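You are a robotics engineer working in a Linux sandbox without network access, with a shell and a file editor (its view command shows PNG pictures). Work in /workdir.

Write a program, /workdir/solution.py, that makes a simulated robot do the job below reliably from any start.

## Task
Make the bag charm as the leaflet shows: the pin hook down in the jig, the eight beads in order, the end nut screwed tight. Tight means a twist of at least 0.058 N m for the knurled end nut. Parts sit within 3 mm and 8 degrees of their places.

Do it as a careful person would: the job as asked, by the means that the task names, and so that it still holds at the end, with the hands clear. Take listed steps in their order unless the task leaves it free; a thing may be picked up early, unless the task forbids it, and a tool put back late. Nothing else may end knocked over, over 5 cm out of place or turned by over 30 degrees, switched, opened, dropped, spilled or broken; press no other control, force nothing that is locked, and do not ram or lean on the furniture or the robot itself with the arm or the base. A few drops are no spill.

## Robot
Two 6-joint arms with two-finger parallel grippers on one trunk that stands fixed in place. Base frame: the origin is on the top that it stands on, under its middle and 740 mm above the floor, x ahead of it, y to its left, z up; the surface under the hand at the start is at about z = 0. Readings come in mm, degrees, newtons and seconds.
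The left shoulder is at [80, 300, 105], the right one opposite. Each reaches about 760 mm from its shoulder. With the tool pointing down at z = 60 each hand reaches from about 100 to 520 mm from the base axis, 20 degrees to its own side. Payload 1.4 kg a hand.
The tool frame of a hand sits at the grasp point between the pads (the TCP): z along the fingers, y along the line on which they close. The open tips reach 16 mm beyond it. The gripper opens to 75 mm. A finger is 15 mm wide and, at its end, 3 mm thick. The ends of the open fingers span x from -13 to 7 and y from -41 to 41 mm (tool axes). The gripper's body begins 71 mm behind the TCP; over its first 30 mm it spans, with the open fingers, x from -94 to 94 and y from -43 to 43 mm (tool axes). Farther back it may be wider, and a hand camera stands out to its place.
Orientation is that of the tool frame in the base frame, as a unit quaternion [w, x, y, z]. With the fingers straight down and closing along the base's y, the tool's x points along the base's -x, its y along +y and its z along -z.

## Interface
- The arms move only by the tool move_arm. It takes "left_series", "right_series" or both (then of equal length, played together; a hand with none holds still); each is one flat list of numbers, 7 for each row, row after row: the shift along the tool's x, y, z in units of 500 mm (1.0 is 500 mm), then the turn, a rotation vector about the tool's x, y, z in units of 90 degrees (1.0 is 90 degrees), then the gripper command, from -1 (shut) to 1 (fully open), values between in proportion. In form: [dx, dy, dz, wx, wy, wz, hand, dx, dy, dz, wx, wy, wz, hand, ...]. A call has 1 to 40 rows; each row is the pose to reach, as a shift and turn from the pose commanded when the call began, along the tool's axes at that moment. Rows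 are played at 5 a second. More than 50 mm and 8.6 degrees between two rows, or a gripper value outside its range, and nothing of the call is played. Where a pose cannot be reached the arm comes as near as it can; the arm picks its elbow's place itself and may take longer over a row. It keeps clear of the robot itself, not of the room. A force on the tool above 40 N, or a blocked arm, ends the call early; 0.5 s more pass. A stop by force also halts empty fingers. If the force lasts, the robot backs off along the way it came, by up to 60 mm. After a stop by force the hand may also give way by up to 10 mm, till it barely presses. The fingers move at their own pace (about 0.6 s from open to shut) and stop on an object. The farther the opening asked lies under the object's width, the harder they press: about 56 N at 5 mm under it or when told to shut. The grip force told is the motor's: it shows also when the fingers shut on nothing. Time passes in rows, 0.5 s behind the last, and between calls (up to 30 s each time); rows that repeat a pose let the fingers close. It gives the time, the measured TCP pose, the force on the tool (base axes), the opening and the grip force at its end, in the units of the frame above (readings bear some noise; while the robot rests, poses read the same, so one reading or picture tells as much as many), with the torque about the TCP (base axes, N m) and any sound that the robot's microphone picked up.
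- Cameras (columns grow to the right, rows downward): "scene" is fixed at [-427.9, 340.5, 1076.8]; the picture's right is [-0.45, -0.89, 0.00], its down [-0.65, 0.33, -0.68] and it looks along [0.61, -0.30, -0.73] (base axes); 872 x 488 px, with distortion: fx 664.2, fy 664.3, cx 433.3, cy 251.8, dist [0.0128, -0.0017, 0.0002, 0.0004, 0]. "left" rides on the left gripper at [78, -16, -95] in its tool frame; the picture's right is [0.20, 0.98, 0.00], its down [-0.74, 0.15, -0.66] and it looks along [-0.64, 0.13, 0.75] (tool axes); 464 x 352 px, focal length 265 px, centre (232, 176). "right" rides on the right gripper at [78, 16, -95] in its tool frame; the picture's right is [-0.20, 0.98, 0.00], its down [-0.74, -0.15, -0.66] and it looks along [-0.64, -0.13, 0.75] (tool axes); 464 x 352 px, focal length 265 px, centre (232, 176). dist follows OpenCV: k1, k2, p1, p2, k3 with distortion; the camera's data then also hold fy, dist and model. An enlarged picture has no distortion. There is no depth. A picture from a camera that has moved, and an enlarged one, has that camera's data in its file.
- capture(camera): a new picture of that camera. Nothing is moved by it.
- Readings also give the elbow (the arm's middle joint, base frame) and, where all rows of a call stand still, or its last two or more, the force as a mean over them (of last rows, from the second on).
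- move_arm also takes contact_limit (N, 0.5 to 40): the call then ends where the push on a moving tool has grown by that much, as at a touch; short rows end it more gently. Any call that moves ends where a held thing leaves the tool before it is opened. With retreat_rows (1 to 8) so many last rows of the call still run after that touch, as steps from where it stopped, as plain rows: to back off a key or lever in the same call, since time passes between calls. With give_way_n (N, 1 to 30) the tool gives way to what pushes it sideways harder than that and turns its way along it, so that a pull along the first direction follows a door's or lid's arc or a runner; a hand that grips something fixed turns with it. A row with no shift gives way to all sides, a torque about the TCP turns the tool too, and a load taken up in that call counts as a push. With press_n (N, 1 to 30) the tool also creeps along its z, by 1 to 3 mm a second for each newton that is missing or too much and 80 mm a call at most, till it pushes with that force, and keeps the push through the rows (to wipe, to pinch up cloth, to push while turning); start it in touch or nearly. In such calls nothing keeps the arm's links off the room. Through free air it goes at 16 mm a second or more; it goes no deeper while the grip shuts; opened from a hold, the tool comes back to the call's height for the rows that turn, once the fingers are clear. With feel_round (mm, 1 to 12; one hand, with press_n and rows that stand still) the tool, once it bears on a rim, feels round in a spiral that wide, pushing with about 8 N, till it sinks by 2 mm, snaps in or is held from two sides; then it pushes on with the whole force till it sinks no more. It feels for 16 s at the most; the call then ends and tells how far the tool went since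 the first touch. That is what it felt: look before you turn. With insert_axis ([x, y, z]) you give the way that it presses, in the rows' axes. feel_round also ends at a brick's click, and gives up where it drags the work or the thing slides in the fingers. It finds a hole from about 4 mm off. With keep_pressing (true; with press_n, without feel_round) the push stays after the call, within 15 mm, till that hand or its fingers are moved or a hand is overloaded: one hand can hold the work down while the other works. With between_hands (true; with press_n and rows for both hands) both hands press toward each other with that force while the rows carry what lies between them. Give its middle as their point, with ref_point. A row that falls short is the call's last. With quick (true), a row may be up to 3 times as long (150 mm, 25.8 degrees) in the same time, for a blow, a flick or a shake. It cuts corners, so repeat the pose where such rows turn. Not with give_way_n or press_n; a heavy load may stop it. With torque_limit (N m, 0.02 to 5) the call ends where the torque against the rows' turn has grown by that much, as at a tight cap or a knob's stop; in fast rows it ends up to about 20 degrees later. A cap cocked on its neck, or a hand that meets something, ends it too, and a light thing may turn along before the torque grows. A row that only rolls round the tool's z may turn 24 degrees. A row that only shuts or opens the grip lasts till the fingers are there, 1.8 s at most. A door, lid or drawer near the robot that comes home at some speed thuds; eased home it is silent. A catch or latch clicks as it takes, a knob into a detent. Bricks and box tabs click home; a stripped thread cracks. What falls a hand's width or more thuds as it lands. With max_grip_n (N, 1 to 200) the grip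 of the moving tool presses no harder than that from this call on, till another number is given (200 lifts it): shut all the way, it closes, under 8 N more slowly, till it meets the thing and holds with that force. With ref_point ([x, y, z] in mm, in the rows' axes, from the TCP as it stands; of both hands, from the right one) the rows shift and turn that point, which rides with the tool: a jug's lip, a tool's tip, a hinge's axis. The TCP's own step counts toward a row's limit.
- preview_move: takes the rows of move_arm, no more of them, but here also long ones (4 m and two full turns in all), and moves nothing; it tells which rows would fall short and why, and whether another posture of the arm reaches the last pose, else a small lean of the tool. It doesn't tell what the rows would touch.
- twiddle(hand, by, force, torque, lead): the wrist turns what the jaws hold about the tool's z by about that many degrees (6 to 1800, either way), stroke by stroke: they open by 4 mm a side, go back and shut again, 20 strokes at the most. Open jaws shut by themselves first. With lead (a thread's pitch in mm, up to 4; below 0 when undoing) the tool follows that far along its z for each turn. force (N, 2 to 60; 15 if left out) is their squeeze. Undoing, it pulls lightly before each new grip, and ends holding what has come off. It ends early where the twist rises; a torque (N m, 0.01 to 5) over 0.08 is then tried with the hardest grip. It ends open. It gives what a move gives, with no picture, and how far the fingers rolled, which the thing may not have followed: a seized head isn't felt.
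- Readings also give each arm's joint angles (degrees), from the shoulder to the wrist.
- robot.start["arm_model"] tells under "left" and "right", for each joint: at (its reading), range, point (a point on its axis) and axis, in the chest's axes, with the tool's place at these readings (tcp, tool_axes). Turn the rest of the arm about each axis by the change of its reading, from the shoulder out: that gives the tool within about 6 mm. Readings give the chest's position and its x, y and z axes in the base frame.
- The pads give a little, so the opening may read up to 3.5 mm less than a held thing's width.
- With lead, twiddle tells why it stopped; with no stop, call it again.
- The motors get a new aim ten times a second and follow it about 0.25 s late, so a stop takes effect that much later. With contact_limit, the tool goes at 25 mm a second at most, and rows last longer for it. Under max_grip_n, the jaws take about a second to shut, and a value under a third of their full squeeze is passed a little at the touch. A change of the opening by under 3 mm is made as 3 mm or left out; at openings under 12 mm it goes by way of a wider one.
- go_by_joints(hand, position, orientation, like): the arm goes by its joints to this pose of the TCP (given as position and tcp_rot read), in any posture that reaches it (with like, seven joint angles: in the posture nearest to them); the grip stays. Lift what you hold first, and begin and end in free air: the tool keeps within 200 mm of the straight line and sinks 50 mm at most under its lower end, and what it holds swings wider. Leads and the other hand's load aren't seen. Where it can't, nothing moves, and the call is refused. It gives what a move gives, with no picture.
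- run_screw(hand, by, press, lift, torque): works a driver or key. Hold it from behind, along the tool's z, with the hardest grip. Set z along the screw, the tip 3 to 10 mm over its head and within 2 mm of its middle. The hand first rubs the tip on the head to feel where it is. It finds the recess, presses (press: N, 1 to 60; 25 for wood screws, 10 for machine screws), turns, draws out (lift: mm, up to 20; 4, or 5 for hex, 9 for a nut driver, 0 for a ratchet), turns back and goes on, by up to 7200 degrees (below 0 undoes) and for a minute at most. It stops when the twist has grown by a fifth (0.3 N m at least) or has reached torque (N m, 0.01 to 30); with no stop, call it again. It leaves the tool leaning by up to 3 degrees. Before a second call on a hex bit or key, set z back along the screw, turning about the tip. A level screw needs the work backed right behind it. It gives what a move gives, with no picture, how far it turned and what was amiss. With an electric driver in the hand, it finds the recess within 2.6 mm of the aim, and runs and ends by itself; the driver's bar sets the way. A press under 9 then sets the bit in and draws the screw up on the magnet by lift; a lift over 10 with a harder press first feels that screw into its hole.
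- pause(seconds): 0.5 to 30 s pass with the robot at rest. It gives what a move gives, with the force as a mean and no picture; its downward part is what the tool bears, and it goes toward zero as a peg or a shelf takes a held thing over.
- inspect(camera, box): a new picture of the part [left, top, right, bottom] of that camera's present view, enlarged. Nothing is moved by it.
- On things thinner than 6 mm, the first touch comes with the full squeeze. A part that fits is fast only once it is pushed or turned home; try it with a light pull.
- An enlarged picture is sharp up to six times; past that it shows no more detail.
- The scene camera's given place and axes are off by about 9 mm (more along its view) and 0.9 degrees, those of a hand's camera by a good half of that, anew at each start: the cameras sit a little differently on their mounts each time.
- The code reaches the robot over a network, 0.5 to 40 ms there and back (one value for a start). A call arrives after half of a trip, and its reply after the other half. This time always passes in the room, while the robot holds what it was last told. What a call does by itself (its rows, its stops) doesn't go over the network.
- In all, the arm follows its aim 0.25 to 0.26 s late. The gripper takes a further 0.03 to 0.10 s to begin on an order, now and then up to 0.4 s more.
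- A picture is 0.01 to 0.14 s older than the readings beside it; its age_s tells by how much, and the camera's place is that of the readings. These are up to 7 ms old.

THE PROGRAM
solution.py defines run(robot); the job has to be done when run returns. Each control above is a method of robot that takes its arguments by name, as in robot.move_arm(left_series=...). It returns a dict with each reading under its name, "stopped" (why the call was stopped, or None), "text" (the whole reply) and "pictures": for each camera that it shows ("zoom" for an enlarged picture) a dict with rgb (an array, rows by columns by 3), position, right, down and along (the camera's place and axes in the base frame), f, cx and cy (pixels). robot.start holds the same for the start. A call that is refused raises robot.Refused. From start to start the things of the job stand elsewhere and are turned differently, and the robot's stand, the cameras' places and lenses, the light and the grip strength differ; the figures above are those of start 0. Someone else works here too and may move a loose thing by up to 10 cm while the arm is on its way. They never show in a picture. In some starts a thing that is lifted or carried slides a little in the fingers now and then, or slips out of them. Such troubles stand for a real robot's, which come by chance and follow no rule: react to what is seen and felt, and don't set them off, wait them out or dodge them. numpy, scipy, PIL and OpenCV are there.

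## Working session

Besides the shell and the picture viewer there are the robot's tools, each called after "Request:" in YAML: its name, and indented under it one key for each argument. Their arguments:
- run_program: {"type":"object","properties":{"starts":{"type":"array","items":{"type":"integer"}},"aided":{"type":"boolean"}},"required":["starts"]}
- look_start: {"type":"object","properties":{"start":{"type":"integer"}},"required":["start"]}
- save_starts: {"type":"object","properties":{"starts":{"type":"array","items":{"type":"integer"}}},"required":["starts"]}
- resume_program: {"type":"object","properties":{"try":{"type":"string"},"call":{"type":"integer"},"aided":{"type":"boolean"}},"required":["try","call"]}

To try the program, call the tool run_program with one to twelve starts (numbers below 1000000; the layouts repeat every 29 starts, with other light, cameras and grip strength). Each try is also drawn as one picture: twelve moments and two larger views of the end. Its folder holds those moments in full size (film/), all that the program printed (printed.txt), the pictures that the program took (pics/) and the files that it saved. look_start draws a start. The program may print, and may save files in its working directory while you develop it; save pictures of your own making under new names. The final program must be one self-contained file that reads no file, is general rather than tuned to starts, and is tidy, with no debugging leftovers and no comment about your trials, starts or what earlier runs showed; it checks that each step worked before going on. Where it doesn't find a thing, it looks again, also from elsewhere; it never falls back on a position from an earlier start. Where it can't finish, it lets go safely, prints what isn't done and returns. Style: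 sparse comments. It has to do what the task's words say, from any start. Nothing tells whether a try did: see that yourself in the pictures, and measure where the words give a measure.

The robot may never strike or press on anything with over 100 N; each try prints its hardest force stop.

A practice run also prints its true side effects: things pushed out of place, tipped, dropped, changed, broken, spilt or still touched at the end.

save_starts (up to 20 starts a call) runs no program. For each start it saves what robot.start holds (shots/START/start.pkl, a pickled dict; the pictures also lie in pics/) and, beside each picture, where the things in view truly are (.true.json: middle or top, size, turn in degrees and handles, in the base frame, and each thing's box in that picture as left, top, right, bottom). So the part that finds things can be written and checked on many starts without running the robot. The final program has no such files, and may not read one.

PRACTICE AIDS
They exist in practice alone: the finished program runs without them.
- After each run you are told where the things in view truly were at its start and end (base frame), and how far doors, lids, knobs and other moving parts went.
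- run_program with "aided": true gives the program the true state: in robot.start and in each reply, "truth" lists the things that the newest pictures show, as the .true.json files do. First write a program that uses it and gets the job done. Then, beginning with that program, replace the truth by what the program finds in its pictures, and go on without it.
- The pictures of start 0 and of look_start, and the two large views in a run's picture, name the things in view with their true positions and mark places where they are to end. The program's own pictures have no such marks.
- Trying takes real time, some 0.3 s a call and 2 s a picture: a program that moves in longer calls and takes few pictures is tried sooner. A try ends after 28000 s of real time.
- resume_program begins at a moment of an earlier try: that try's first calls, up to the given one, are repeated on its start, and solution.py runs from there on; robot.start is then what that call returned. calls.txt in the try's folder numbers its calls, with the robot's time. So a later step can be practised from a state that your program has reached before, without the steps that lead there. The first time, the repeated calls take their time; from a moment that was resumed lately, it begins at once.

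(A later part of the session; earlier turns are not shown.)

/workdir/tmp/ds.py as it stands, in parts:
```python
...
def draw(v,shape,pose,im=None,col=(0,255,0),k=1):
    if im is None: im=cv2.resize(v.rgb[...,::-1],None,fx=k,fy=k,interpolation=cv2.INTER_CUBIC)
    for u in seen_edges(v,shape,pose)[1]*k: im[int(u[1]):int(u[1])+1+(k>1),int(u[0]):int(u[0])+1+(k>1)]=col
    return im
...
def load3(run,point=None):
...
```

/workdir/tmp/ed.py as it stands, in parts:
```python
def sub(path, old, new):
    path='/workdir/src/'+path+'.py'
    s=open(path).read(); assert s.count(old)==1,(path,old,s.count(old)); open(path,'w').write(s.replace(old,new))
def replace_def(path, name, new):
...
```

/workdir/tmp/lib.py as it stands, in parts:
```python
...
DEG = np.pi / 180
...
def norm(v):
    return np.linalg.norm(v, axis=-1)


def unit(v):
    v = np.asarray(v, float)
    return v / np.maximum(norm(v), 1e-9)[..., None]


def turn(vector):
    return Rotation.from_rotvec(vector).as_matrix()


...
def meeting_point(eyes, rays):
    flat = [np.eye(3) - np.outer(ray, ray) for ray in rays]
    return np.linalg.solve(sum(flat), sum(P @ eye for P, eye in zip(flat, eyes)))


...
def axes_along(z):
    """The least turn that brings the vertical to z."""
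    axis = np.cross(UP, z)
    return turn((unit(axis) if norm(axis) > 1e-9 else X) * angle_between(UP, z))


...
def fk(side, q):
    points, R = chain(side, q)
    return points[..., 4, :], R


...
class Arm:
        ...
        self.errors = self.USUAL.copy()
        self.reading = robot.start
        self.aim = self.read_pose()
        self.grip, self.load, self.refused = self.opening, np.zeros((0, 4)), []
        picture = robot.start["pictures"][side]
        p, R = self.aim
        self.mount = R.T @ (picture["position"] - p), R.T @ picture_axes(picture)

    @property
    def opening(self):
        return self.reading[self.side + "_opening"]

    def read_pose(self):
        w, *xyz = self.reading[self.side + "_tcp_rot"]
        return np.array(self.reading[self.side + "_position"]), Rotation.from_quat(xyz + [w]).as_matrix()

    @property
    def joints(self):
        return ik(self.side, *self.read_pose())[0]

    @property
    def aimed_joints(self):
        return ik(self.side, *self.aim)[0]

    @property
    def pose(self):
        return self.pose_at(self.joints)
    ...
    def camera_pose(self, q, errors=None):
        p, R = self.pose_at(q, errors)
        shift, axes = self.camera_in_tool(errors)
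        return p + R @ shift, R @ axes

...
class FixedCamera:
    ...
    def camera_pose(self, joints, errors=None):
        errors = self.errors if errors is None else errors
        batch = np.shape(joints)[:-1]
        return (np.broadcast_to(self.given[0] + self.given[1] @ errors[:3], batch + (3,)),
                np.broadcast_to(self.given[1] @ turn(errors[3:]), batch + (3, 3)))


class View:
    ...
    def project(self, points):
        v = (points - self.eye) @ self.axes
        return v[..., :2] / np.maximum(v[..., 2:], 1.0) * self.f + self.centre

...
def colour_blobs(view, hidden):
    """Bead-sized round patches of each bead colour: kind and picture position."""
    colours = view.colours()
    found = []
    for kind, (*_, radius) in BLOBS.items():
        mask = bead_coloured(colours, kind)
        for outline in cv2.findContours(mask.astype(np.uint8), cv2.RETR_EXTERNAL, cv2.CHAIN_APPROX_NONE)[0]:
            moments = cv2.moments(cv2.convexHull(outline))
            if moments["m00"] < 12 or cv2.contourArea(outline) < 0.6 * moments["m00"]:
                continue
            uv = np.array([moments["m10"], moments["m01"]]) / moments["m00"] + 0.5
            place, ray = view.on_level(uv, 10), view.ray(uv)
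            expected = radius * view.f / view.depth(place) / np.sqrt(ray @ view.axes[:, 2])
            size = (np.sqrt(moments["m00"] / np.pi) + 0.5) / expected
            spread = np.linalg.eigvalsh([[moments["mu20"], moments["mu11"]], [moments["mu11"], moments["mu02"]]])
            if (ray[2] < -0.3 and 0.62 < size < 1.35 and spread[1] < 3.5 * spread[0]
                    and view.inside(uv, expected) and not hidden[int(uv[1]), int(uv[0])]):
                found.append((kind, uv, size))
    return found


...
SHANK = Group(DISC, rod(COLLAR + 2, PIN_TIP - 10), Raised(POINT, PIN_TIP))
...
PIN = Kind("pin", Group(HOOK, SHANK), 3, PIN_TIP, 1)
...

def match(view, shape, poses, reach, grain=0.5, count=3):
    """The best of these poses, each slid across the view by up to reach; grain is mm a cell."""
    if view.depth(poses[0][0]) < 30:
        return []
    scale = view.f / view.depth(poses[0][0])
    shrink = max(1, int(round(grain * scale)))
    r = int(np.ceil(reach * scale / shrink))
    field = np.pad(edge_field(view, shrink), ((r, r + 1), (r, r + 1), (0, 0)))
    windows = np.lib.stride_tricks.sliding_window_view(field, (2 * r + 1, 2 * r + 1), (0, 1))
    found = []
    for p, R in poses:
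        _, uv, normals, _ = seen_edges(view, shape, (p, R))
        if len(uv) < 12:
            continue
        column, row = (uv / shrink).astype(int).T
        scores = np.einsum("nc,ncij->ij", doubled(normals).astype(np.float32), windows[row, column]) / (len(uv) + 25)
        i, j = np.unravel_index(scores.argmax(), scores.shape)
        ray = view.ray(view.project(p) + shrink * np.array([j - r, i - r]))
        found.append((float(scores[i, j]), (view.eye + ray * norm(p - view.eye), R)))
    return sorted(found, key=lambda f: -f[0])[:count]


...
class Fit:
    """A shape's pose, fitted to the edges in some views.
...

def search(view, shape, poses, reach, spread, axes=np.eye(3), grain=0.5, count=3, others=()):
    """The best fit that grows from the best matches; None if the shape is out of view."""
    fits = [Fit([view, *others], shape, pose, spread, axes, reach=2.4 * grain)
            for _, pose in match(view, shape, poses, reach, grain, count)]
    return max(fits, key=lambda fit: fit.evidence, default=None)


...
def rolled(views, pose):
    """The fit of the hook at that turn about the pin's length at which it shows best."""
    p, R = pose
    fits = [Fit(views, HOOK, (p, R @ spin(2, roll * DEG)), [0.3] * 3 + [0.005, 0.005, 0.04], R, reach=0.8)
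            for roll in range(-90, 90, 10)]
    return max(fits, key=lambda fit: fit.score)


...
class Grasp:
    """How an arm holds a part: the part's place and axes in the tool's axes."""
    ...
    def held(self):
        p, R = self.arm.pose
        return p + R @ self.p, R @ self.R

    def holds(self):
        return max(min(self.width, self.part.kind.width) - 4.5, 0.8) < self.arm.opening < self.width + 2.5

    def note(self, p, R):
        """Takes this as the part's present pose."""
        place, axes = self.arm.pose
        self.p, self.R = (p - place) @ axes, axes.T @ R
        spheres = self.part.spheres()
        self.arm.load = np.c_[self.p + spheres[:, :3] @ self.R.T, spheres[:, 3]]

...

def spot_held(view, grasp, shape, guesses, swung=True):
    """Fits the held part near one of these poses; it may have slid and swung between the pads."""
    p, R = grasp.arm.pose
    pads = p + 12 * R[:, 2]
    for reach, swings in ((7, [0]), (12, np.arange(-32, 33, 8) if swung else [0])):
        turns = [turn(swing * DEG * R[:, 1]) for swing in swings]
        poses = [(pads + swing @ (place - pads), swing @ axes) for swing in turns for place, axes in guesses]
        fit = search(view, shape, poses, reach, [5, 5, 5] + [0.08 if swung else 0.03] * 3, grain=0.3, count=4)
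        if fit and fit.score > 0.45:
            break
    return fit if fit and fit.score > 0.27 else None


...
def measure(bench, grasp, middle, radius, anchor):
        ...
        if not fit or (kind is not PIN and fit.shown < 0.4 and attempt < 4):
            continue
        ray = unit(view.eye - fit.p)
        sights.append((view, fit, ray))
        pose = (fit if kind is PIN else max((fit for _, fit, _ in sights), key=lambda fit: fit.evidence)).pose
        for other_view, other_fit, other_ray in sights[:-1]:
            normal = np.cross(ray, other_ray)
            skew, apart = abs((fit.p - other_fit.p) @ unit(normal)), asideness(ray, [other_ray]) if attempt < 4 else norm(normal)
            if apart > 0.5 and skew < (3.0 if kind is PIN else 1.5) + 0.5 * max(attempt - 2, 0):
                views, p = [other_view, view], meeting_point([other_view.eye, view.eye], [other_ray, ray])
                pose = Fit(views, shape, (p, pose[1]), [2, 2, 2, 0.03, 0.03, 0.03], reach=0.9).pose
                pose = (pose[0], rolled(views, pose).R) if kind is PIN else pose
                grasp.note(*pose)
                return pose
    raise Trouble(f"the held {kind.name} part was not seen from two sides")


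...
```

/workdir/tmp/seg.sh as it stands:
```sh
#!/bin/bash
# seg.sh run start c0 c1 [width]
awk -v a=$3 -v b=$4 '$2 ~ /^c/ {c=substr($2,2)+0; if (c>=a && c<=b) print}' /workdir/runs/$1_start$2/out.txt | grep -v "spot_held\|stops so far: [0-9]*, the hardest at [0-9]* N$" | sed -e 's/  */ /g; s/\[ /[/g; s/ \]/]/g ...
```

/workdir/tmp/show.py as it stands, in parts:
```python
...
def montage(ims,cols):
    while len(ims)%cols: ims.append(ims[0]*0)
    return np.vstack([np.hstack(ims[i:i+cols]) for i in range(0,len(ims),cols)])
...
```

```bash
cd /workdir; export OMP_NUM_THREADS=1 OPENBLAS_NUM_THREADS=1; grep -n "def ray" -A5 src/vision.py; PYTHONPATH=tmp python - <<'E'
from ed import *
sub('shapes','''def match(view, shape, poses, reach, grain=0.5, count=3):
    """The best of these poses, each slid across the view by up to reach; grain is mm a cell."""''','''def match(view, shape, poses, reach, grain=0.5, count=3, plane=None):
    """The best of these poses, each slid across the view by up to reach, but not off a plane; grain is mm a cell."""''')
sub('shapes','''        i, j = np.unravel_index(scores.argmax(), scores.shape)
        ray = view.ray(view.project(p) + shrink * np.array([j - r, i - r]))
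        found.append((float(scores[i, j]), (view.eye + ray * norm(p - view.eye), R)))
''','''        cells = np.arange(len(shifts)) if plane else [scores.argmax()]
        places, scores = view.eye + view.ray(view.project(p) + shifts[cells]) * norm(p - view.eye), scores.ravel()[cells]
        if plane:
            scores -= np.abs((places - plane[0]) @ plane[1]) > 2
        found.append((float(scores.max()), (places[scores.argmax()], R)))
''')
sub('shapes','''    found = []
    for p, R in poses:
        _, uv, normals, _''','''    shifts = shrink * (np.indices((2 * r + 1, 2 * r + 1)).reshape(2, -1).T[:, ::-1] - r)
    found = []
    for p, R in poses:
        _, uv, normals, _''')
sub('shapes','''grain=0.5, count=3, others=()):''','''grain=0.5, count=3, others=(), plane=None):''')
sub('shapes','''match(view, shape, poses, reach, grain, count)]''','''match(view, shape, poses, reach, grain, count, plane)]''')
replace_def('job','spot_held','''def spot_held(view, grasp, shape, guesses, swung=True):
    """Fits the held part near one of these poses; it may have slid and swung between the pads."""
    arm, pads, closing = grasp.arm, grasp.pads, grasp.arm.pose[1][:, 1]
    plane = (pads + view.eye - arm.camera_pose(arm.joints)[0], closing) if view.camera is arm else None
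    for reach, swings in ((7, [0]), (12, np.arange(-32, 33, 8) if swung else [0])):
        turns = [turn(swing * DEG * closing) for swing in swings]
        poses = [(pads + swing @ (place - pads), swing @ axes) for swing in turns for place, axes in guesses]
        fit = search(view, shape, poses, reach, [5, 5, 5] + [0.08 if swung else 0.03] * 3, grain=0.3, count=4, plane=plane)
        if fit and fit.score > 0.45:
            break
    return fit if fit and fit.score > 0.27 and fit.evidence > 1 else None
''')
sub('plan','''    def holds(self):''','''    @property
    def pads(self):
        p, R = self.arm.pose
        return p + 12 * R[:, 2]

    def slip(self, p, R):
        """How far the pads would have moved on the part if it had this pose."""
        place, axes = self.held()
        return norm((self.pads - p) @ R - (self.pads - place) @ axes)

    def holds(self):''')
sub('job','''            if apart > 0.5 and skew < (3.0 if kind is PIN else 1.5) + 0.5 * max(attempt - 2, 0):
                views, p = [other_view, view], meeting_point([other_view.eye, view.eye], [other_ray, ray])
                pose = Fit(views, shape, (p, pose[1]), [2, 2, 2, 0.03, 0.03, 0.03], reach=0.9).pose
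                pose = (pose[0], rolled(views, pose).R) if kind is PIN else pose
                grasp.note(*pose)
                return pose
''','''            if apart > 0.5 and skew < (3.0 if kind is PIN else 1.5) + 0.5 * max(attempt - 2, 0):
                views, p = [other_view, view], meeting_point([other_view.eye, view.eye], [other_ray, ray])
                p, R = Fit(views, shape, (p, pose[1]), [2, 2, 2, 0.03, 0.03, 0.03], reach=0.9).pose
                if grasp.slip(p, R) < 12 + attempt:
                    grasp.note(p, rolled(views, (p, R)).R if kind is PIN else R)
                    return grasp.held()
''')
E
grep -n "def rolled" -A14 src/find.py; grep -n "match(" src/*.py | grep -v exp; ./build.sh tmp/lib.py; cd tmp; cat > t57.py <<'E'
from ds import *
import show
ims=[]
for run,ns,hp in (('044_223',(109,111,114),[28.5,-.4,26.9]),('044_211',(150,152,154),[29,.1,27.7])):
    b,V=load3(run,'stand_pin1' if run=='044_223' else 'traced1')
    for n in ns:
        v=V[n]; arm=v.camera; q=v.joints; p,R=fk(arm.side,q); w=Rotation.from_matrix(R).as_quat()
        arm.reading=dict(arm.reading); arm.reading[arm.side+'_position']=p; arm.reading[arm.side+'_tcp_rot']=[w[3],*w[:3]]
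        ax=unit(np.array([-.87,0,-.5])); g=Grasp(arm,b.pin,np.array(hp),axes_along(ax),3,19)
        t=time.time(); f=spot_held(v,g,SHANK,[g.held()]); print(run,n,f and (f.p-g.held()[0]).round(1),f and (f.score,f.evidence,g.slip(*f.pose)),time.time()-t)
        ims.append(draw(v,SHANK,f.pose) if f else v.rgb[...,::-1])
cv2.imwrite('o.png',show.montage(ims,3))
E
python t57.py
```

```text
96:    def ray(self, uv):
97-        v = (np.asarray(uv) - self.centre) / self.f
98-        return unit(v @ self.axes[:, :2].T + self.axes[:, 2])
99-
100-    def on_level(self, uv, z):
101-        ray = self.ray(uv)
223:def rolled(views, pose):
224-    """The fit of the hook at that turn about the pin's length at which it shows best."""
225-    p, R = pose
226-    fits = [Fit(views, HOOK, (p, R @ spin(2, roll * DEG)), [0.3] * 3 + [0.005, 0.005, 0.04], R, reach=0.8)
227-            for roll in range(-90, 90, 10)]
228-    return max(fits, key=lambda fit: fit.score)
229-
230-
231-def examine_pin(bench, middle, way):
232-    """Looks for the pin about a place, along a direction either way; notes its pose and tells whether it is there."""
233-    tried = []
234-    poses = [lying_pin(middle, spin(2, yaw * DEG) @ way * sense, roll)
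235-             for yaw in np.arange(-6, 7, 1.5) for sense in (-1, 1) for roll in (0, np.pi / 2)]
236-    for _ in range(2):
237-        arm = bench.look(middle, lambda ways: slanting(tried)(ways) - np.abs(ways @ way), (300, 370), [bench.pin], 12.0)
src/find.py:68:    matches = match(view, kind.shape, poses[:1], reach, grain) + match(view, tipped, poses[1:], reach, grain, count)
src/shapes.py:241:def match(view, shape, poses, reach, grain=0.5, count=3, plane=None):
src/shapes.py:327:            for _, pose in match(view, shape, poses, reach, grain, count, plane)]
044_223 109 [-1.6 -4.9  8.1] (np.float64(0.5203890655069301), np.float64(25.56513159880389), np.float64(7.977373370153738)) 0.2033231258392334
044_223 111 [-0.1  1.6 -1.5] (np.float64(0.5524896226330688), np.float64(48.73049716818228), np.float64(1.6975528620869849)) 0.04497814178466797
044_223 114 [-0.1  1.7 -1.6] (np.float64(0.45589012259012435), np.float64(28.527892433992744), np.float64(14.855766063161907)) 0.21686291694641113
044_211 150 [0.7 2.2 0.1] (np.float64(0.5295814585108817), np.float64(41.09508107344783), np.float64(1.1965103662214425)) 0.19665122032165527
044_211 152 [0.1 0.1 0.4] (np.float64(0.5404492490876134), np.float64(32.70109787591541), np.float64(0.8833866259761287)) 0.03936505317687988
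044_211 154 [-0.2 -1.5  0.6] (np.float64(0.6082109680843435), np.float64(44.998801340314145), np.float64(2.4521168565532343)) 0.039461612701416016
```

View /workdir/tmp/o.png

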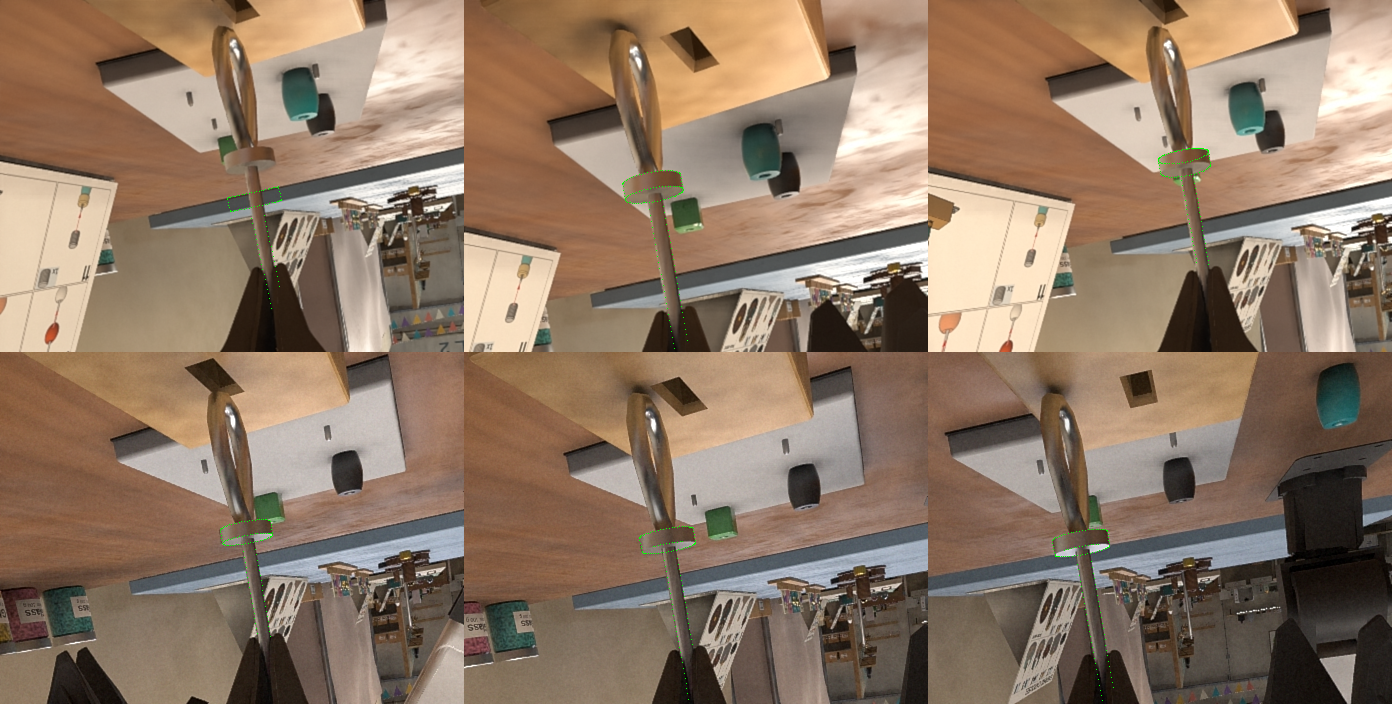

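```bash
cd /workdir; tmp/seg.sh 044 207 195 275 190 | grep -v STRAYED
```

```text
 277 c195 confirm(pin@[282. 151.3 33.5] z[0. 0. 1.]) -> fit([282. 151.3 33.5] z[-0.01 -0. 1.] s0.61 e69 sh0.46)
 281 c199 stance(1.80) -> ([282.23 151.05 33.18],arr)
 281 c199 straighten() -> None
 283 c200 TRUTH charm [280 150 93] y-90 t0
 283 c200 checkpoint stand_pin1
 283 c200 STEP thread gold
 285 c202 examine(gold@[292.6 -137.9 15.] z[0. 0. 1.]) -> True
 285 c202 handy_way(left [320.46 518.55 0.] gold@[294.2 -138.8 14.5] z[0. -0. 1.]) -> ([0.77 0.64 -0.],1.00)
 285 c202 handy_way(right [170. -109.47 0.] gold@[294.2 -138.8 14.5] z[0. -0. 1.]) -> ([0.5 0.87 -0.],1.00)
 294 c202 plan(gold@[294.2 -138.8 14.5] z[0. -0. 1.]) -> grasp(right hp[-1.5 0. 14.] axis[0.64 0. -0.77] open34)
 300 c204 refit(gold@[294.2 -138.8 14.5] z[0. -0. 1.] (v141)) -> None
 301 c206 go right [294.8 -155.6 37.7] err [-0.1 0.3 -0.4] F [-1.6, -0.3, 0.6] open 33.9
 302 c207 refit(gold@[291.8 -138.3 14.5] z[0. -0. 1.] (v141,v142)) -> None
 304 c210 go right [292.9 -145.7 25.5] err [0. 1.2 1.4] F [1.7, -0.9, 3.6] open 33.6
 306 c211 shut right 25 -> 17.1
 319 c214 go left [293.6 -101.3 26.1] err [-0.6 -0.1 0.9] F [-2.0, 2.8, 2.5] open 0.0
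 324 c216 shut right 200 -> 16.5
 363 c226 TEXT move_arm stopped in row 3 (right hand): the held thing left the tool; the commanded pose is now the measured one
 369 c233 take(grasp(right hp[-1.5 0. 14.] axis[0.64 0. -0.77] open34) ([316.49 -82.35 -0.02],arr)) TROUBLE stopped in row 3 (right hand): the held thing left the tool; the commanded pose is
 369 c233 restage(gold@[294.2 -138.8 14.5] z[0. -0. 1.]) TROUBLE stopped in row 3 (right hand): the held thing left the tool; the commanded pose is now the measured one
 369 c233 MISHAP thread stopped in row 3 (right hand): the held thing left the tool; the commanded pose is now the measured one
 369 c233 STEP traced
 370 c234 let_go() -> None
 372 c235 park(left) -> None
 373 c236 park(right) -> None
 377 c240 stance(1.80) -> ([282.03 151.21 33.3],arr)
 377 c240 straighten() -> None
```

```bash
cd /workdir; awk '$2 ~ /^c/ {c=substr($2,2)+0; if (c>=240 && c<=400) print}' runs/044_start207/out.txt | grep -v "spot_held\|  go \|measure(" | sed -e 's/  */ /g; s/\[ /[/g' | cut -c1-170 | head -40; sed -n 210,236p runs/044_start207/calls.txt | tr '\n' ';'
```

```text
 377 c240 stance(1.80) -> ([282.03 151.21 33.3 ],arr)
 377 c240 straighten() -> None
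 445 c278 hunt(gold (v145,v146,v147) [291.58 -137.93 10. ] 5) -> gold@[292.6 -147.5 15.4] z[-0.08 0.07 0.99]
 445 c278 find_part(gold [291.58 -137.93 10. ]) -> gold@[292.6 -147.5 15.4] z[-0.08 0.07 0.99]
 445 c278 recover() -> None
 446 c279 TRUTH charm [280 150 93] y-90 t0
 446 c279 checkpoint traced1
 446 c279 STEP thread gold
 449 c281 examine(gold@[243.7 208.2 4.4] z[0. 0. 1.]) -> True
 450 c281 plan(gold@[244.5 209.5 4.5] z[-0. -0. 1.]) -> grasp(left hp[1.4 0. 14.8] axis[-0.5 0. -0.87] open34)
 453 c283 refit(gold@[244.5 209.5 4.5] z[-0. -0. 1.] (v179)) -> None
 456 c287 refit(gold@[244.3 208.8 4.5] z[0. -0. 1.] (v179,v180)) -> None
 457 c289 shut left 25 -> 17.1
 459 c291 take(grasp(left hp[1.4 0. 14.8] axis[-0.5 0. -0.87] open34)) -> None
 462 c292 carry(grasp(left hp[2.2 -0.2 15.2] axis[-0.5 -0. -0.86] open34)) -> (arr,[282.03 151.26 90.05])
 476 c303 align(grasp(left hp[2.2 -0.2 15.2] axis[-0.5 -0. -0.86] open34) [282.03 151.27 196.55] arr [282.03 151.27 184.05] 30 (,([282.03 151.27 180.05],arr))) -> arr
 479 c307 align(grasp(left hp[-1.2 0.9 18. ] axis[-0.5 0. -0.86] open34) [282.03 151.27 189.55] arr [282.03 151.27 184.05] 30 (,([282.03 151.27 180.05],arr))) -> arr
 482 c309 lower(grasp(left hp[-0.9 0.6 18.2] axis[-0.5 0.01 -0.86] open34) ([282.03 151.27 178.55],[282.03 151.27 167.55]) arr) -> True
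 483 c311 beside_pin(grasp(left hp[-0.9 0.6 18.2] axis[-0.5 0.01 -0.86] open34)) -> False
 489 c316 confirm(gold@[282. 151.3 41. ] z[0. 0. 1.]) -> fit([281.5 150.8 40.8] z[0. -0. 1.] s0.66 e78 sh1.00)
 490 c317 TRUTH charm [280 150 93] y-90 t0
 490 c317 checkpoint thread2
 490 c317 STEP thread teal
 519 c318 park(right [-0.38 0.05 1.98 0.7 0.03 -0.07]) -> None
 523 c321 examine(teal@[407.1 166.4 10. ] z[0. 0. 1.]) -> True
 526 c321 plan(teal@[407.8 166.1 10. ] z[-0. -0. 1.]) -> grasp(left hp[-0.5 0. 11. ] axis[-0.57 0. -0.82] open33)
 530 c323 refit(teal@[407.8 166.1 10. ] z[-0. -0. 1.] (v191)) -> None
 532 c327 refit(teal@[407.8 167. 10. ] z[-0. -0. 1.] (v191,v192)) -> None
 535 c331 shut left 25 -> 16.5
 537 c333 take(grasp(left hp[-0.5 0. 11. ] axis[-0.57 0. -0.82] open33)) -> None
 540 c334 carry(grasp(left hp[-0.8 -0.5 10.3] axis[-0.57 0. -0.82] open33)) -> (arr,[282.03 151.26 92.55])
 552 c345 align(grasp(left hp[-0.8 -0.5 10.3] axis[-0.57 0. -0.82] open33) [282.03 151.27 202.05] arr [282.03 151.27 184.05] 30 (,([282.03 151.27 180.05],arr))) -> arr
 554 c349 align(grasp(left hp[-2.8 0.2 9.7] axis[-0.57 -0. -0.82] open33) [282.03 151.27 195.05] arr [282.03 151.27 184.05] 30 (,([282.03 151.27 180.05],arr))) -> arr
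 559 c351 lower(grasp(left hp[-2.4 0.3 10.3] axis[-0.57 0. -0.82] open33) ([282.03 151.27 184.05],[282.03 151.26 162.05]) arr) -> True
 559 c352 beside_pin(grasp(left hp[-2.4 0.3 10.3] axis[-0.57 0. -0.82] open33)) -> False
 565 c357 confirm(teal@[282. 151.3 55.5] z[0. 0. 1.]) -> fit([282.8 152. 55.9] z[-0. -0. 1.] s0.64 e56 sh1.00)
 566 c358 TRUTH charm [280 150 93] y-90 t0
 566 c358 checkpoint thread3
 566 c358 STEP thread white
 569 c359 park(right [-0.66 0.1 1.92 0.75 -0.12 -0.5 ]) -> None
210 217.0 s move_arm;211 218.7 s move_arm;212 224.8 s move_arm;213 227.1 s move_arm;214 228.0 s move_arm;215 230.5 s move_arm;216 231.4 s move_arm;217 233.5 s move_arm;218 237.6 s move_arm;219 238.6 s move_arm;220 242.7 s move_arm;221 243.6 s move_arm;222 247.8 s move_arm;223 248.7 s move_arm;224 252.8 s move_arm;225 253.7 s move_arm;226 255.2 s move_arm;227 257.1 s move_arm;228 258.4 s move_arm;229 258.4 s preview_move;230 260.0 s move_arm;231 261.1 s move_arm;232 261.1 s preview_move;233 263.4 s move_arm;234 264.6 s move_arm;235 269.4 s move_arm;236 272.4 s move_arm;
```

```bash
cd /workdir; ./build.sh solution.py src/dev.py src/full.py
```

```text
(no output)
```

Request:
run_program:
  starts: [230,214,208,227,212,204]
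  aided: true

```text
start 230: the program ran to its end; ended at 1091 s after 836 calls; force stops 0; side effects: none; picture: runs/045_start230/film.png
truly, at the start (base frame, mm): charm pin middle [409.0, -98.0, 22.0], turned -8.0 degrees; gold disc bead middle [138.0, -37.0, 5.0], turned 92.0 degrees; teal barrel bead middle [490.0, 158.0, 10.0], turned -73.0 degrees; white round bead middle [109.0, 106.0, 9.0], turned -151.0 degrees; large orange bead middle [484.0, 6.0, 12.0], turned -174.0 degrees; white round bead middle [194.0, -55.0, 9.0], turned 120.0 degrees; purple cube bead middle [355.0, 15.0, 9.0], turned -107.0 degrees; teal barrel bead middle [420.0, 41.0, 10.0], turned -1.0 degrees; gold disc bead middle [198.0, -197.0, 5.0], turned 96.0 degrees; knurled end nut middle [353.0, -38.0, 8.0], turned -115.0 degrees; green cube bead middle [335.0, 245.0, 19.0], turned -90.0 degrees; pink round bead middle [335.0, -190.0, 19.0], turned -90.0 degrees; bead board middle [305.0, 190.0, 8.0], turned -90.0 degrees; bead board middle [305.0, -190.0, 8.0], turned -90.0 degrees; black barrel bead middle [275.0, 190.0, 20.0], turned -90.0 degrees; pin rest middle [409.0, -101.0, 13.0], turned -98.0 degrees
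truly, at the end (base frame, mm): charm pin middle [280.0, 0.0, 93.0], turned 88.0 degrees; gold disc bead middle [280.0, 0.0, 42.0], turned -171.0 degrees; teal barrel bead middle [281.0, 0.0, 56.0], turned -167.0 degrees; white round bead middle [280.0, 0.0, 116.0], turned -65.0 degrees; large orange bead middle [279.0, 0.0, 95.0], turned 159.0 degrees; white round bead middle [280.0, 0.0, 75.0], turned 66.0 degrees; purple cube bead middle [281.0, 0.0, 133.0], turned -95.0 degrees; teal barrel bead middle [280.0, 0.0, 152.0], turned -86.0 degrees; gold disc bead middle [280.0, 0.0, 166.0], turned 158.0 degrees; knurled end nut middle [280.0, 0.0, 178.0], turned -49.0 degrees; green cube bead middle [335.0, 245.0, 19.0], turned -90.0 degrees; black barrel bead middle [275.0, 190.0, 20.0], turned -90.0 degrees; bead board middle [305.0, 190.0, 8.0], turned -90.0 degrees; bead board middle [305.0, -190.0, 8.0], turned -90.0 degrees; pink round bead middle [335.0, -190.0, 19.0], turned -90.0 degrees
The charm is made.

start 214: the program ran to its end; ended at 1247 s after 902 calls; force stops 0; side effects: none; picture: runs/045_start214/film.png
truly, at the start (base frame, mm): charm pin middle [546.0, 113.0, 22.0], turned 79.0 degrees; gold disc bead middle [269.0, 100.0, 5.0], turned 39.0 degrees; teal barrel bead middle [312.0, -113.0, 10.0], turned -106.0 degrees; white round bead middle [6.0, -94.0, 9.0], turned -153.0 degrees; large orange bead middle [692.0, 38.0, 12.0], turned 165.0 degrees; white round bead middle [695.0, -63.0, 9.0], turned 175.0 degrees; purple cube bead middle [338.0, 91.0, 9.0], turned -41.0 degrees; teal barrel bead middle [407.0, 94.0, 10.0], turned 12.0 degrees; gold disc bead middle [286.0, -14.0, 7.0], turned 142.0 degrees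; knurled end nut middle [437.0, -85.0, 8.0], turned -79.0 degrees; leaflet middle [439.0, 336.0, 133.0], turned -16.0 degrees; pin rest middle [550.0, 112.0, 13.0], turned -11.0 degrees; pink round bead middle [540.0, 35.0, 19.0], turned 0.0 degrees; bead board middle [540.0, 5.0, 8.0], turned 0.0 degrees; bead board middle [160.0, 5.0, 8.0], turned 0.0 degrees; black barrel bead middle [160.0, -25.0, 20.0], turned 0.0 degrees
truly, at the end (base frame, mm): charm pin middle [350.0, -20.0, 93.0], turned -1.0 degrees; gold disc bead middle [350.0, -19.0, 42.0], turned 86.0 degrees; teal barrel bead middle [349.0, -20.0, 56.0], turned -32.0 degrees; large orange bead middle [350.0, -20.0, 95.0], turned 88.0 degrees; white round bead middle [350.0, -19.0, 116.0], turned -122.0 degrees; purple cube bead middle [350.0, -19.0, 133.0], turned -11.0 degrees; teal barrel bead middle [350.0, -20.0, 152.0], turned 31.0 degrees; gold disc bead middle [350.0, -20.0, 166.0], turned -61.0 degrees; knurled end nut middle [350.0, -20.0, 178.0], turned -143.0 degrees; leaflet middle [439.0, 336.0, 133.0], turned -16.0 degrees; green cube bead middle [105.0, 35.0, 19.0], turned 0.0 degrees; sealed bead jar middle [-40.0, 430.0, 40.0], turned 9.0 degrees; bead board middle [160.0, 5.0, 8.0], turned 0.0 degrees; black barrel bead middle [160.0, -25.0, 20.0], turned 0.0 degrees; pin rest middle [550.0, 112.0, 13.0], turned -11.0 degrees; pink round bead middle [540.0, 35.0, 19.0], turned 0.0 degrees
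The charm is made.

start 208: the program ran to its end; ended at 1246 s after 1054 calls; force stops 0; side effects: none; picture: runs/045_start208/film.png
truly, at the start (base frame, mm): charm pin middle [430.0, -129.0, 22.0], turned 5.0 degrees; gold disc bead middle [126.0, 272.0, 5.0], turned 5.0 degrees; teal barrel bead middle [142.0, 105.0, 10.0], turned 15.0 degrees; white round bead middle [99.0, -86.0, 9.0], turned 12.0 degrees; large orange bead middle [354.0, 90.0, 12.0], turned 102.0 degrees; white round bead middle [441.0, 193.0, 9.0], turned -86.0 degrees; purple cube bead middle [126.0, 206.0, 9.0], turned 173.0 degrees; teal barrel bead middle [416.0, 369.0, 8.0], turned -160.0 degrees; gold disc bead middle [466.0, 84.0, 5.0], turned -43.0 degrees; knurled end nut middle [182.0, 62.0, 8.0], turned 160.0 degrees; bead board middle [331.0, 329.0, 8.0], turned -89.0 degrees; green cube bead middle [360.0, 384.0, 19.0], turned -89.0 degrees; black barrel bead middle [301.0, 329.0, 20.0], turned -89.0 degrees; pin rest middle [431.0, -132.0, 13.0], turned -85.0 degrees; pink round bead middle [335.0, -90.0, 19.0], turned -90.0 degrees; bead board middle [305.0, -90.0, 8.0], turned -90.0 degrees
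truly, at the end (base frame, mm): gold disc bead middle [280.0, 100.0, 166.0], turned -62.0 degrees; teal barrel bead middle [280.0, 100.0, 56.0], turned 1.0 degrees; white round bead middle [280.0, 100.0, 116.0], turned 99.0 degrees; large orange bead middle [280.0, 101.0, 95.0], turned 162.0 degrees; white round bead middle [280.0, 101.0, 75.0], turned -109.0 degrees; purple cube bead middle [281.0, 100.0, 133.0], turned -97.0 degrees; teal barrel bead middle [280.0, 100.0, 152.0], turned 82.0 degrees; gold disc bead middle [280.0, 101.0, 41.0], turned -58.0 degrees; knurled end nut middle [280.0, 100.0, 178.0], turned 117.0 degrees; black barrel bead middle [301.0, 329.0, 20.0], turned -89.0 degrees; green cube bead middle [360.0, 384.0, 19.0], turned -89.0 degrees; bead board middle [331.0, 329.0, 8.0], turned -89.0 degrees; bead board middle [305.0, -90.0, 8.0], turned -90.0 degrees
The charm is made.

start 227: the program ran to its end; ended at 1090 s after 838 calls; force stops 0; side effects: none; picture: runs/045_start227/film.png
truly, at the start (base frame, mm): charm pin middle [591.0, -261.0, 22.0], turned 30.0 degrees; gold disc bead middle [-21.0, -133.0, 5.0], turned 10.0 degrees; teal barrel bead middle [245.0, -310.0, 10.0], turned 22.0 degrees; white round bead middle [269.0, -63.0, 19.0], turned 5.0 degrees; large orange bead middle [344.0, -85.0, 12.0], turned -17.0 degrees; white round bead middle [485.0, -70.0, 9.0], turned -126.0 degrees; purple cube bead middle [108.0, -141.0, 9.0], turned -82.0 degrees; teal barrel bead middle [316.0, 122.0, 10.0], turned -119.0 degrees; gold disc bead middle [363.0, -485.0, 5.0], turned 67.0 degrees; knurled end nut middle [363.0, -25.0, 8.0], turned -144.0 degrees; pink round bead middle [477.0,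 -286.0, 19.0], turned -45.0 degrees; bead board middle [456.0, -308.0, 8.0], turned -45.0 degrees; sealed bead jar middle [346.0, 403.0, 40.0], turned -36.0 degrees; sealed bead jar middle [297.0, 481.0, 40.0], turned -45.0 degrees; pin rest middle [593.0, -264.0, 13.0], turned -60.0 degrees; sealed bead jar middle [226.0, 537.0, 40.0], turned -54.0 degrees
truly, at the end (base frame, mm): charm pin middle [304.0, -191.0, 93.0], turned -47.0 degrees; gold disc bead middle [304.0, -191.0, 166.0], turned -53.0 degrees; teal barrel bead middle [304.0, -191.0, 152.0], turned 92.0 degrees; white round bead middle [304.0, -191.0, 116.0], turned -20.0 degrees; large orange bead middle [304.0, -191.0, 95.0], turned 30.0 degrees; white round bead middle [304.0, -190.0, 75.0], turned 167.0 degrees; purple cube bead middle [304.0, -191.0, 133.0], turned -56.0 degrees; teal barrel bead middle [304.0, -190.0, 56.0], turned 119.0 degrees; gold disc bead middle [304.0, -190.0, 41.0], turned 173.0 degrees; knurled end nut middle [304.0, -191.0, 178.0], turned 74.0 degrees; sealed bead jar middle [226.0, 537.0, 40.0], turned -54.0 degrees; sealed bead jar middle [297.0, 481.0, 40.0], turned -45.0 degrees; sealed bead jar middle [346.0, 403.0, 40.0], turned -36.0 degrees; bead board middle [456.0, -308.0, 8.0], turned -45.0 degrees; pink round bead middle [477.0, -286.0, 19.0], turned -45.0 degrees; black barrel bead middle [166.0, -60.0, 20.0], turned -45.0 degrees
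The charm is made.

start 212: the program ran to its end; ended at 1104 s after 797 calls; force stops 0; side effects: none; picture: runs/045_start212/film.png
truly, at the start (base frame, mm): charm pin middle [311.0, -188.0, 22.0], turned 1.0 degrees; gold disc bead middle [87.0, 99.0, 5.0], turned -65.0 degrees; teal barrel bead middle [58.0, -86.0, 10.0], turned 142.0 degrees; white round bead middle [115.0, 48.0, 9.0], turned -47.0 degrees; large orange bead middle [270.0, 20.0, 12.0], turned 149.0 degrees; white round bead middle [116.0, -19.0, 9.0], turned 162.0 degrees; purple cube bead middle [218.0, 317.0, 9.0], turned -23.0 degrees; teal barrel bead middle [419.0, 2.0, 10.0], turned -167.0 degrees; gold disc bead middle [413.0, -77.0, 5.0], turned -166.0 degrees; knurled end nut middle [238.0, -57.0, 8.0], turned 41.0 degrees; pin rest middle [312.0, -191.0, 13.0], turned -89.0 degrees; green cube bead middle [235.0, 245.0, 19.0], turned -90.0 degrees; pink round bead middle [235.0, -190.0, 19.0], turned -90.0 degrees; bead board middle [205.0, 190.0, 8.0], turned -90.0 degrees; bead board middle [205.0, -190.0, 8.0], turned -90.0 degrees; sealed bead jar middle [630.0, 390.0, 40.0], turned -81.0 degrees
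truly, at the end (base frame, mm): gold disc bead middle [180.0, 0.0, 166.0], turned -155.0 degrees; teal barrel bead middle [180.0, 0.0, 152.0], turned 78.0 degrees; large orange bead middle [180.0, 0.0, 95.0], turned 140.0 degrees; white round bead middle [180.0, 0.0, 116.0], turned 108.0 degrees; purple cube bead middle [180.0, 0.0, 133.0], turned 178.0 degrees; knurled end nut middle [180.0, 0.0, 178.0], turned 5.0 degrees; green cube bead middle [235.0, 245.0, 19.0], turned -90.0 degrees; black barrel bead middle [175.0, 190.0, 20.0], turned -90.0 degrees; pink round bead middle [235.0, -190.0, 19.0], turned -90.0 degrees; bead board middle [205.0, -190.0, 8.0], turned -90.0 degrees; bead board middle [205.0, 190.0, 8.0], turned -90.0 degrees; pin rest middle [312.0, -191.0, 13.0], turned -89.0 degrees
The charm is made.

start 204: the program ran to its end; ended at 1248 s after 900 calls; force stops 0; side effects: none; picture: runs/045_start204/film.png
truly, at the start (base frame, mm): charm pin middle [332.0, -266.0, 22.0], turned -1.0 degrees; gold disc bead middle [215.0, 300.0, 5.0], turned 65.0 degrees; teal barrel bead middle [292.0, -92.0, 10.0], turned 64.0 degrees; white round bead middle [36.0, -102.0, 9.0], turned 4.0 degrees; large orange bead middle [93.0, 11.0, 12.0], turned 139.0 degrees; white round bead middle [303.0, 51.0, 9.0], turned 119.0 degrees; purple cube bead middle [111.0, 147.0, 9.0], turned 67.0 degrees; teal barrel bead middle [251.0, -44.0, 10.0], turned 29.0 degrees; gold disc bead middle [318.0, -14.0, 5.0], turned -116.0 degrees; knurled end nut middle [80.0, -101.0, 8.0], turned 0.0 degrees; pin rest middle [332.0, -269.0, 13.0], turned -91.0 degrees; green cube bead middle [235.0, 195.0, 19.0], turned -90.0 degrees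; bead board middle [205.0, -240.0, 8.0], turned -90.0 degrees; sealed bead jar middle [630.0, 340.0, 40.0], turned -81.0 degrees; leaflet middle [490.0, 39.0, 133.0], turned -98.0 degrees; bead board middle [205.0, 140.0, 8.0], turned -90.0 degrees
truly, at the end (base frame, mm): gold disc bead middle [181.0, -50.0, 166.0], turned 21.0 degrees; teal barrel bead middle [180.0, -50.0, 152.0], turned 154.0 degrees; white round bead middle [180.0, -50.0, 116.0], turned -56.0 degrees; large orange bead middle [180.0, -50.0, 95.0], turned 32.0 degrees; white round bead middle [180.0, -50.0, 75.0], turned -173.0 degrees; purple cube bead middle [180.0, -50.0, 133.0], turned -5.0 degrees; teal barrel bead middle [180.0, -50.0, 56.0], turned -23.0 degrees; gold disc bead middle [180.0, -50.0, 41.0], turned -23.0 degrees; knurled end nut middle [180.0, -50.0, 178.0], turned -173.0 degrees; bead board middle [205.0, -240.0, 8.0], turned -90.0 degrees; pin rest middle [331.0, -269.0, 13.0], turned -92.0 degrees; green cube bead middle [235.0, 195.0, 19.0], turned -90.0 degrees; black barrel bead middle [175.0, 140.0, 20.0], turned -90.0 degrees; bead board middle [205.0, 140.0, 8.0], turned -90.0 degrees
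The charm is made.
```

```bash
cd /workdir; for s in 230 214 208 227 212 204; do echo == $s; grep -E "MISHAP|TROUBLE|TEXT" runs/045_start$s/out.txt | cut -c1-200 | head -8;  grep -E "^ *[0-9]+ c[0-9]+ jig" runs/045_start$s/out.txt | cut -c1-70; grep TRUTH runs/045_start$s/out.txt | grep purple | sed 's/.*charm [^y]*\(y[-0-9]*\).*purple [^y]*\(y[-0-9]*\).*/\1:\2/' | tr '\n' ' '; echo; grep -E "TWIST" runs/045_start$s/out.txt | sed 's/.*p\([-0-9]*\).*/\1/' | tr '\n' ' '; echo; grep -E "MEAN" runs/045_start$s/out.txt | awk '{printf "%s ", $4}'; echo; grep -E "square_up|nudge" runs/045_start$s/out.txt | cut -c1-90; done
```

```text
== 230
 928 c544   measure(grasp(left hp[-0.6 -0.5 12.6] axis[-0.5   0.   -0.87] open31) [281.24   1.33 184.04] 30 (,([281.24   1.33 180.04],arr))) TROUBLE no clear way for the arm
 928 c544  align(grasp(left hp[-0.6 -0.5 12.6] axis[-0.5   0.   -0.87] open31) [281.24   1.33 199.54] arr [281.24   1.33 184.04] 30 (,([281.24   1.33 180.04],arr))) TROUBLE no clear way for the arm
 928 c544 MISHAP start_nut no clear way for the arm
 184 c136 jig [281.24   1.33   0.04] 90.11178900189141 rest [409.44 -9
y90:y-88 y90:y-88 y90:y-88 y90:y-88 y88:y-90 y88:y-95 y88:y-95 
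-90 -90 -90 -90 -90 -90 -90 -90 -91 -91 -91 -91 -92 -92 -92 -92 -92 -93 -93 -93 -94 -94 -94 -94 -94 -94 -94 -94 -95 
0.07 0.08 0.06 0.06 0.10 0.06 0.05 -0.01 0.06 0.05 0.06 0.05 0.04 0.08 0.04 0.04 0.05 0.04 0.03 0.14 0.11 0.14 0.12 0.11 0.12 0.08 0.08 0.12 0.09 
 642 c441   square_up(purple@[281.2   1.3 133. ] z[-0.  0. -1.]) -> None
 977 c559    square_up(purple@[281.2   1.3 133. ] z[ 0. -0.  1.]) -> None
1076 c607   square_up(purple@[281.2   1.3 133. ] z[ 0. -0.  1.]) -> None
1832 c834   square_up(purple@[281.2   1.3 133. ] z[ 0. -0.  1.]) -> None
== 214
 565 c306  take(grasp(right hp[-0.5  0.  11. ] axis[-0.71  0.   -0.71] open36)) TROUBLE the arm is blocked
 565 c306 MISHAP thread the arm is blocked
 584 c325  take(grasp(right hp[-0.5  0.  11. ] axis[-0.71  0.   -0.71] open36)) TROUBLE the arm is blocked
 584 c325 MISHAP thread the arm is blocked
 780 c410  examine(orange@[256.6 162.3  13.1] z[0. 0. 1.]) TROUBLE no clear way for the arm
 780 c410 MISHAP thread no clear way for the arm
 163 c112 jig [350.19 -16.01   0.06] -0.036299869465995865 rest [528.0
y0:y2 y0:y2 y0:y2 y-2:y0 y-1:y-11 y-1:y-11 
0 0 0 1 0 0 0 0 0 0 0 0 0 0 -7 -8 -10 -10 -11 -11 -11 -11 -11 -11 -11 -11 
0.07 0.06 0.05 0.05 0.05 0.06 0.04 0.06 0.07 0.07 0.05 0.09 0.02 0.03 0.05 0.02 0.03 0.04 0.14 0.10 0.11 0.15 0.14 0.18 0.17 0.19 
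1030 c562    nudge(grasp(right hp[-0.5  0.  11. ] axis[-0.57  0.   -0.82] open33) (,([350.
1034 c566   square_up(purple@[350.2 -16.  133.1] z[-0. -0. -1.]) -> None
1243 c694   square_up(purple@[350.2 -16.  133.1] z[0. 0. 1.]) -> None
2031 c900   square_up(purple@[350.2 -16.  133.1] z[0. 0. 1.]) -> None
== 208
 925 c590  restage(gold@[125.2 275.3   4.5] z[ 0. -0.  1.]) TROUBLE the gold part cannot be reached
 925 c590 MISHAP thread the gold part cannot be reached
 973 c622  restage(gold@[129.1 273.8   4.5] z[ 0. -0.  1.]) TROUBLE the gold part cannot be reached
 973 c622 MISHAP thread the gold part cannot be reached
1016 c657  restage(gold@[128.9 273.5   4.5] z[ 0. -0.  1.]) TROUBLE the gold part cannot be reached
1016 c657 MISHAP thread the gold part cannot be reached
1059 c687  restage(gold@[129.9 275.9   4.5] z[ 0. -0.  1.]) TROUBLE the gold part cannot be reached
1059 c687 MISHAP thread the gold part cannot be reached
 318 c191 jig [281.77  99.87   0.05] 89.83372933420014 rest [ 426.42 -
y90:y-90 y90:y-90 y90:y-90 y90:y-90 y90:y-90 y90:y-90 y90:y-90 y90:y-90 y90:y-90 y90:y-90 y88:y-97 y88:y-97 
-92 -92 -91 -92 -92 -92 -92 -92 -93 -93 -94 -94 -94 -94 -94 -94 -94 -94 -95 -96 -97 -97 
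0.05 0.06 0.08 0.03 0.03 0.06 0.04 0.06 0.06 0.07 0.09 0.10 0.04 0.04 0.03 0.04 0.02 0.01 0.05 0.12 0.23 0.18 
 802 c518   square_up(purple@[281.8  99.9 133. ] z[-0.  0. -1.]) -> None
 933 c596    square_up(purple@[281.8  99.9 133. ] z[ 0. -0.  1.]) -> None
 980 c628    square_up(purple@[281.8  99.9 133. ] z[ 0. -0.  1.]) -> None
1024 c663    square_up(purple@[281.8  99.9 133. ] z[ 0. -0.  1.]) -> None
1067 c693    square_up(purple@[281.8  99.9 133. ] z[ 0. -0.  1.]) -> None
1110 c728    square_up(purple@[281.8  99.9 133. ] z[ 0. -0.  1.]) -> None
1145 c759    square_up(purple@[281.8  99.9 133. ] z[ 0. -0.  1.]) -> None
1425 c879   square_up(purple@[281.8  99.9 133. ] z[ 0. -0.  1.]) -> None
1966 c1052   square_up(purple@[281.8  99.9 133. ] z[ 0. -0.  1.]) -> None
== 227
 324 c188 jig [ 304.83 -191.56    0.05] 134.9943897995612 rest [ 594.6
y-45:y-46 y-45:y-46 y-45:y-46 y-46:y-48 y-47:y-56 y-47:y-56 
-48 -48 -48 -48 -48 -48 -49 -49 -50 -50 -50 -51 -51 -51 -52 -52 -52 -52 -53 -54 -54 -54 -55 -55 -55 -55 -56 -56 
0.08 0.02 0.05 0.06 0.05 0.07 0.06 0.06 0.07 0.03 0.05 0.06 0.02 0.01 0.04 0.04 0.03 0.02 0.07 0.14 0.11 0.14 0.11 0.12 0.12 0.14 0.13 0.15 
 890 c483   square_up(purple@[ 304.8 -191.6  133. ] z[-0.  0. -1.]) -> None
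1144 c610   square_up(purple@[ 304.8 -191.6  133. ] z[ 0. -0.  1.]) -> None
1888 c835   square_up(purple@[ 304.8 -191.6  133. ] z[ 0. -0.  1.]) -> None
== 212
 349 c204  park(left arr) TROUBLE no clear way for the arm
 349 c204 MISHAP thread no clear way for the arm
 382 c205    TEXT move_arm heard: thud
 652 c347  take(grasp(left hp[-0.5  0.  11. ] axis[-0.5   0.   -0.87] open36)) TROUBLE no clear way for the arm
 652 c347 MISHAP thread no clear way for the arm
 807 c355  take(grasp(left hp[-0.5  0.  11. ] axis[-0.57  0.   -0.82] open36)) TROUBLE no clear way for the arm
 807 c355 MISHAP thread no clear way for the arm
 993 c362  take(grasp(left hp[-0.5  0.  11. ] axis[-0.42  0.   -0.91] open36)) TROUBLE no clear way for the arm
 153 c125 jig [180.86  -2.04   0.06] 89.91839090710567 rest [ 311.36 -
y90:y-177 y90:y-178 y90:y-178 y88:y-179 y88:y178 y88:y178 
-179 -178 -178 -179 -179 -179 -179 -179 -179 -179 -179 -179 -179 -179 -179 -179 -179 -180 179 179 179 178 
0.06 0.05 0.01 0.05 0.06 0.02 0.05 0.05 0.02 0.04 0.10 0.04 0.00 0.03 0.06 0.02 0.04 0.06 0.08 0.18 0.21 0.21 
1228 c493    nudge(grasp(right hp[-0.5  0.  11. ] axis[-0.5   0.   -0.87] open33) (,([180.
1232 c497   square_up(purple@[180.9  -2.  133.1] z[-0.  0. -1.]) -> None
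1427 c620   square_up(purple@[180.9  -2.  133.1] z[ 0. -0.  1.]) -> None
1990 c795   square_up(purple@[180.9  -2.  133.1] z[ 0. -0.  1.]) -> None
== 204
1049 c586    TEXT move_arm stopped in row 6 (right hand): the held thing left the tool; the commanded pose is now the measured one
1049 c586  take(grasp(right hp[ 0.2  0.  12.5] axis[-0.5   0.   -0.87] open31)) TROUBLE stopped in row 6 (right hand): the held thing left the tool; the commanded pose is now the measured one
1049 c586 MISHAP start_nut stopped in row 6 (right hand): the held thing left the tool; the commanded pose is now the measured one
1215 c640    TEXT move_arm stopped in row 5 (right hand): the held thing left the tool; the commanded pose is now the measured one
1215 c640  carry(grasp(right hp[ 0.1 -0.  11.1] axis[-1.  0. -0.] open31)) TROUBLE stopped in row 5 (right hand): the held thing left the tool; the commanded pose is now the measured one
1215 c640 MISHAP start_nut stopped in row 5 (right hand): the held thing left the tool; the commanded pose is now the measured one
 242 c174 jig [179.64 -47.18   0.08] 90.26433558493707 rest [ 331.63 -
y90:y3 y90:y3 y90:y3 y90:y3 y90:y3 1318 c703 TRUTH purple [181 -50 133] y0 t0 | knurled [180 -50 182] y-147 t0 1972 c892 TRUTH purple [180 -50 133] y-5 t0 | knurled [180 -50 178] y-173 t0 1979 c900 TRUTH purple [180 -50 133] y-5 t0 | knurled [180 -50 178] y-173 t0 
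1 2 2 1 1 0 0 0 0 0 0 -1 -1 -1 -1 -2 -2 -2 -2 -3 -3 -3 -3 -4 -5 
0.06 0.06 0.05 0.06 0.06 0.05 0.07 0.08 0.08 -0.03 0.03 0.06 0.01 0.04 0.03 0.03 0.04 0.04 0.03 0.07 0.10 0.12 0.18 0.18 0.18 
 742 c477    nudge(grasp(left hp[-0.5  0.  11. ] axis[-0.5   0.   -0.87] open33) (,([179.6
 751 c481   square_up(purple@[179.6 -47.2 133.1] z[-0.  0. -1.]) -> None
1064 c596    square_up(purple@[179.6 -47.2 133.1] z[ 0. -0.  1.]) -> None
1226 c650    square_up(purple@[179.6 -47.2 133.1] z[ 0. -0.  1.]) -> None
1316 c702   square_up(purple@[179.6 -47.2 133.1] z[ 0. -0.  1.]) -> None
1977 c898   square_up(purple@[179.6 -47.2 133.1] z[ 0. -0.  1.]) -> None
```

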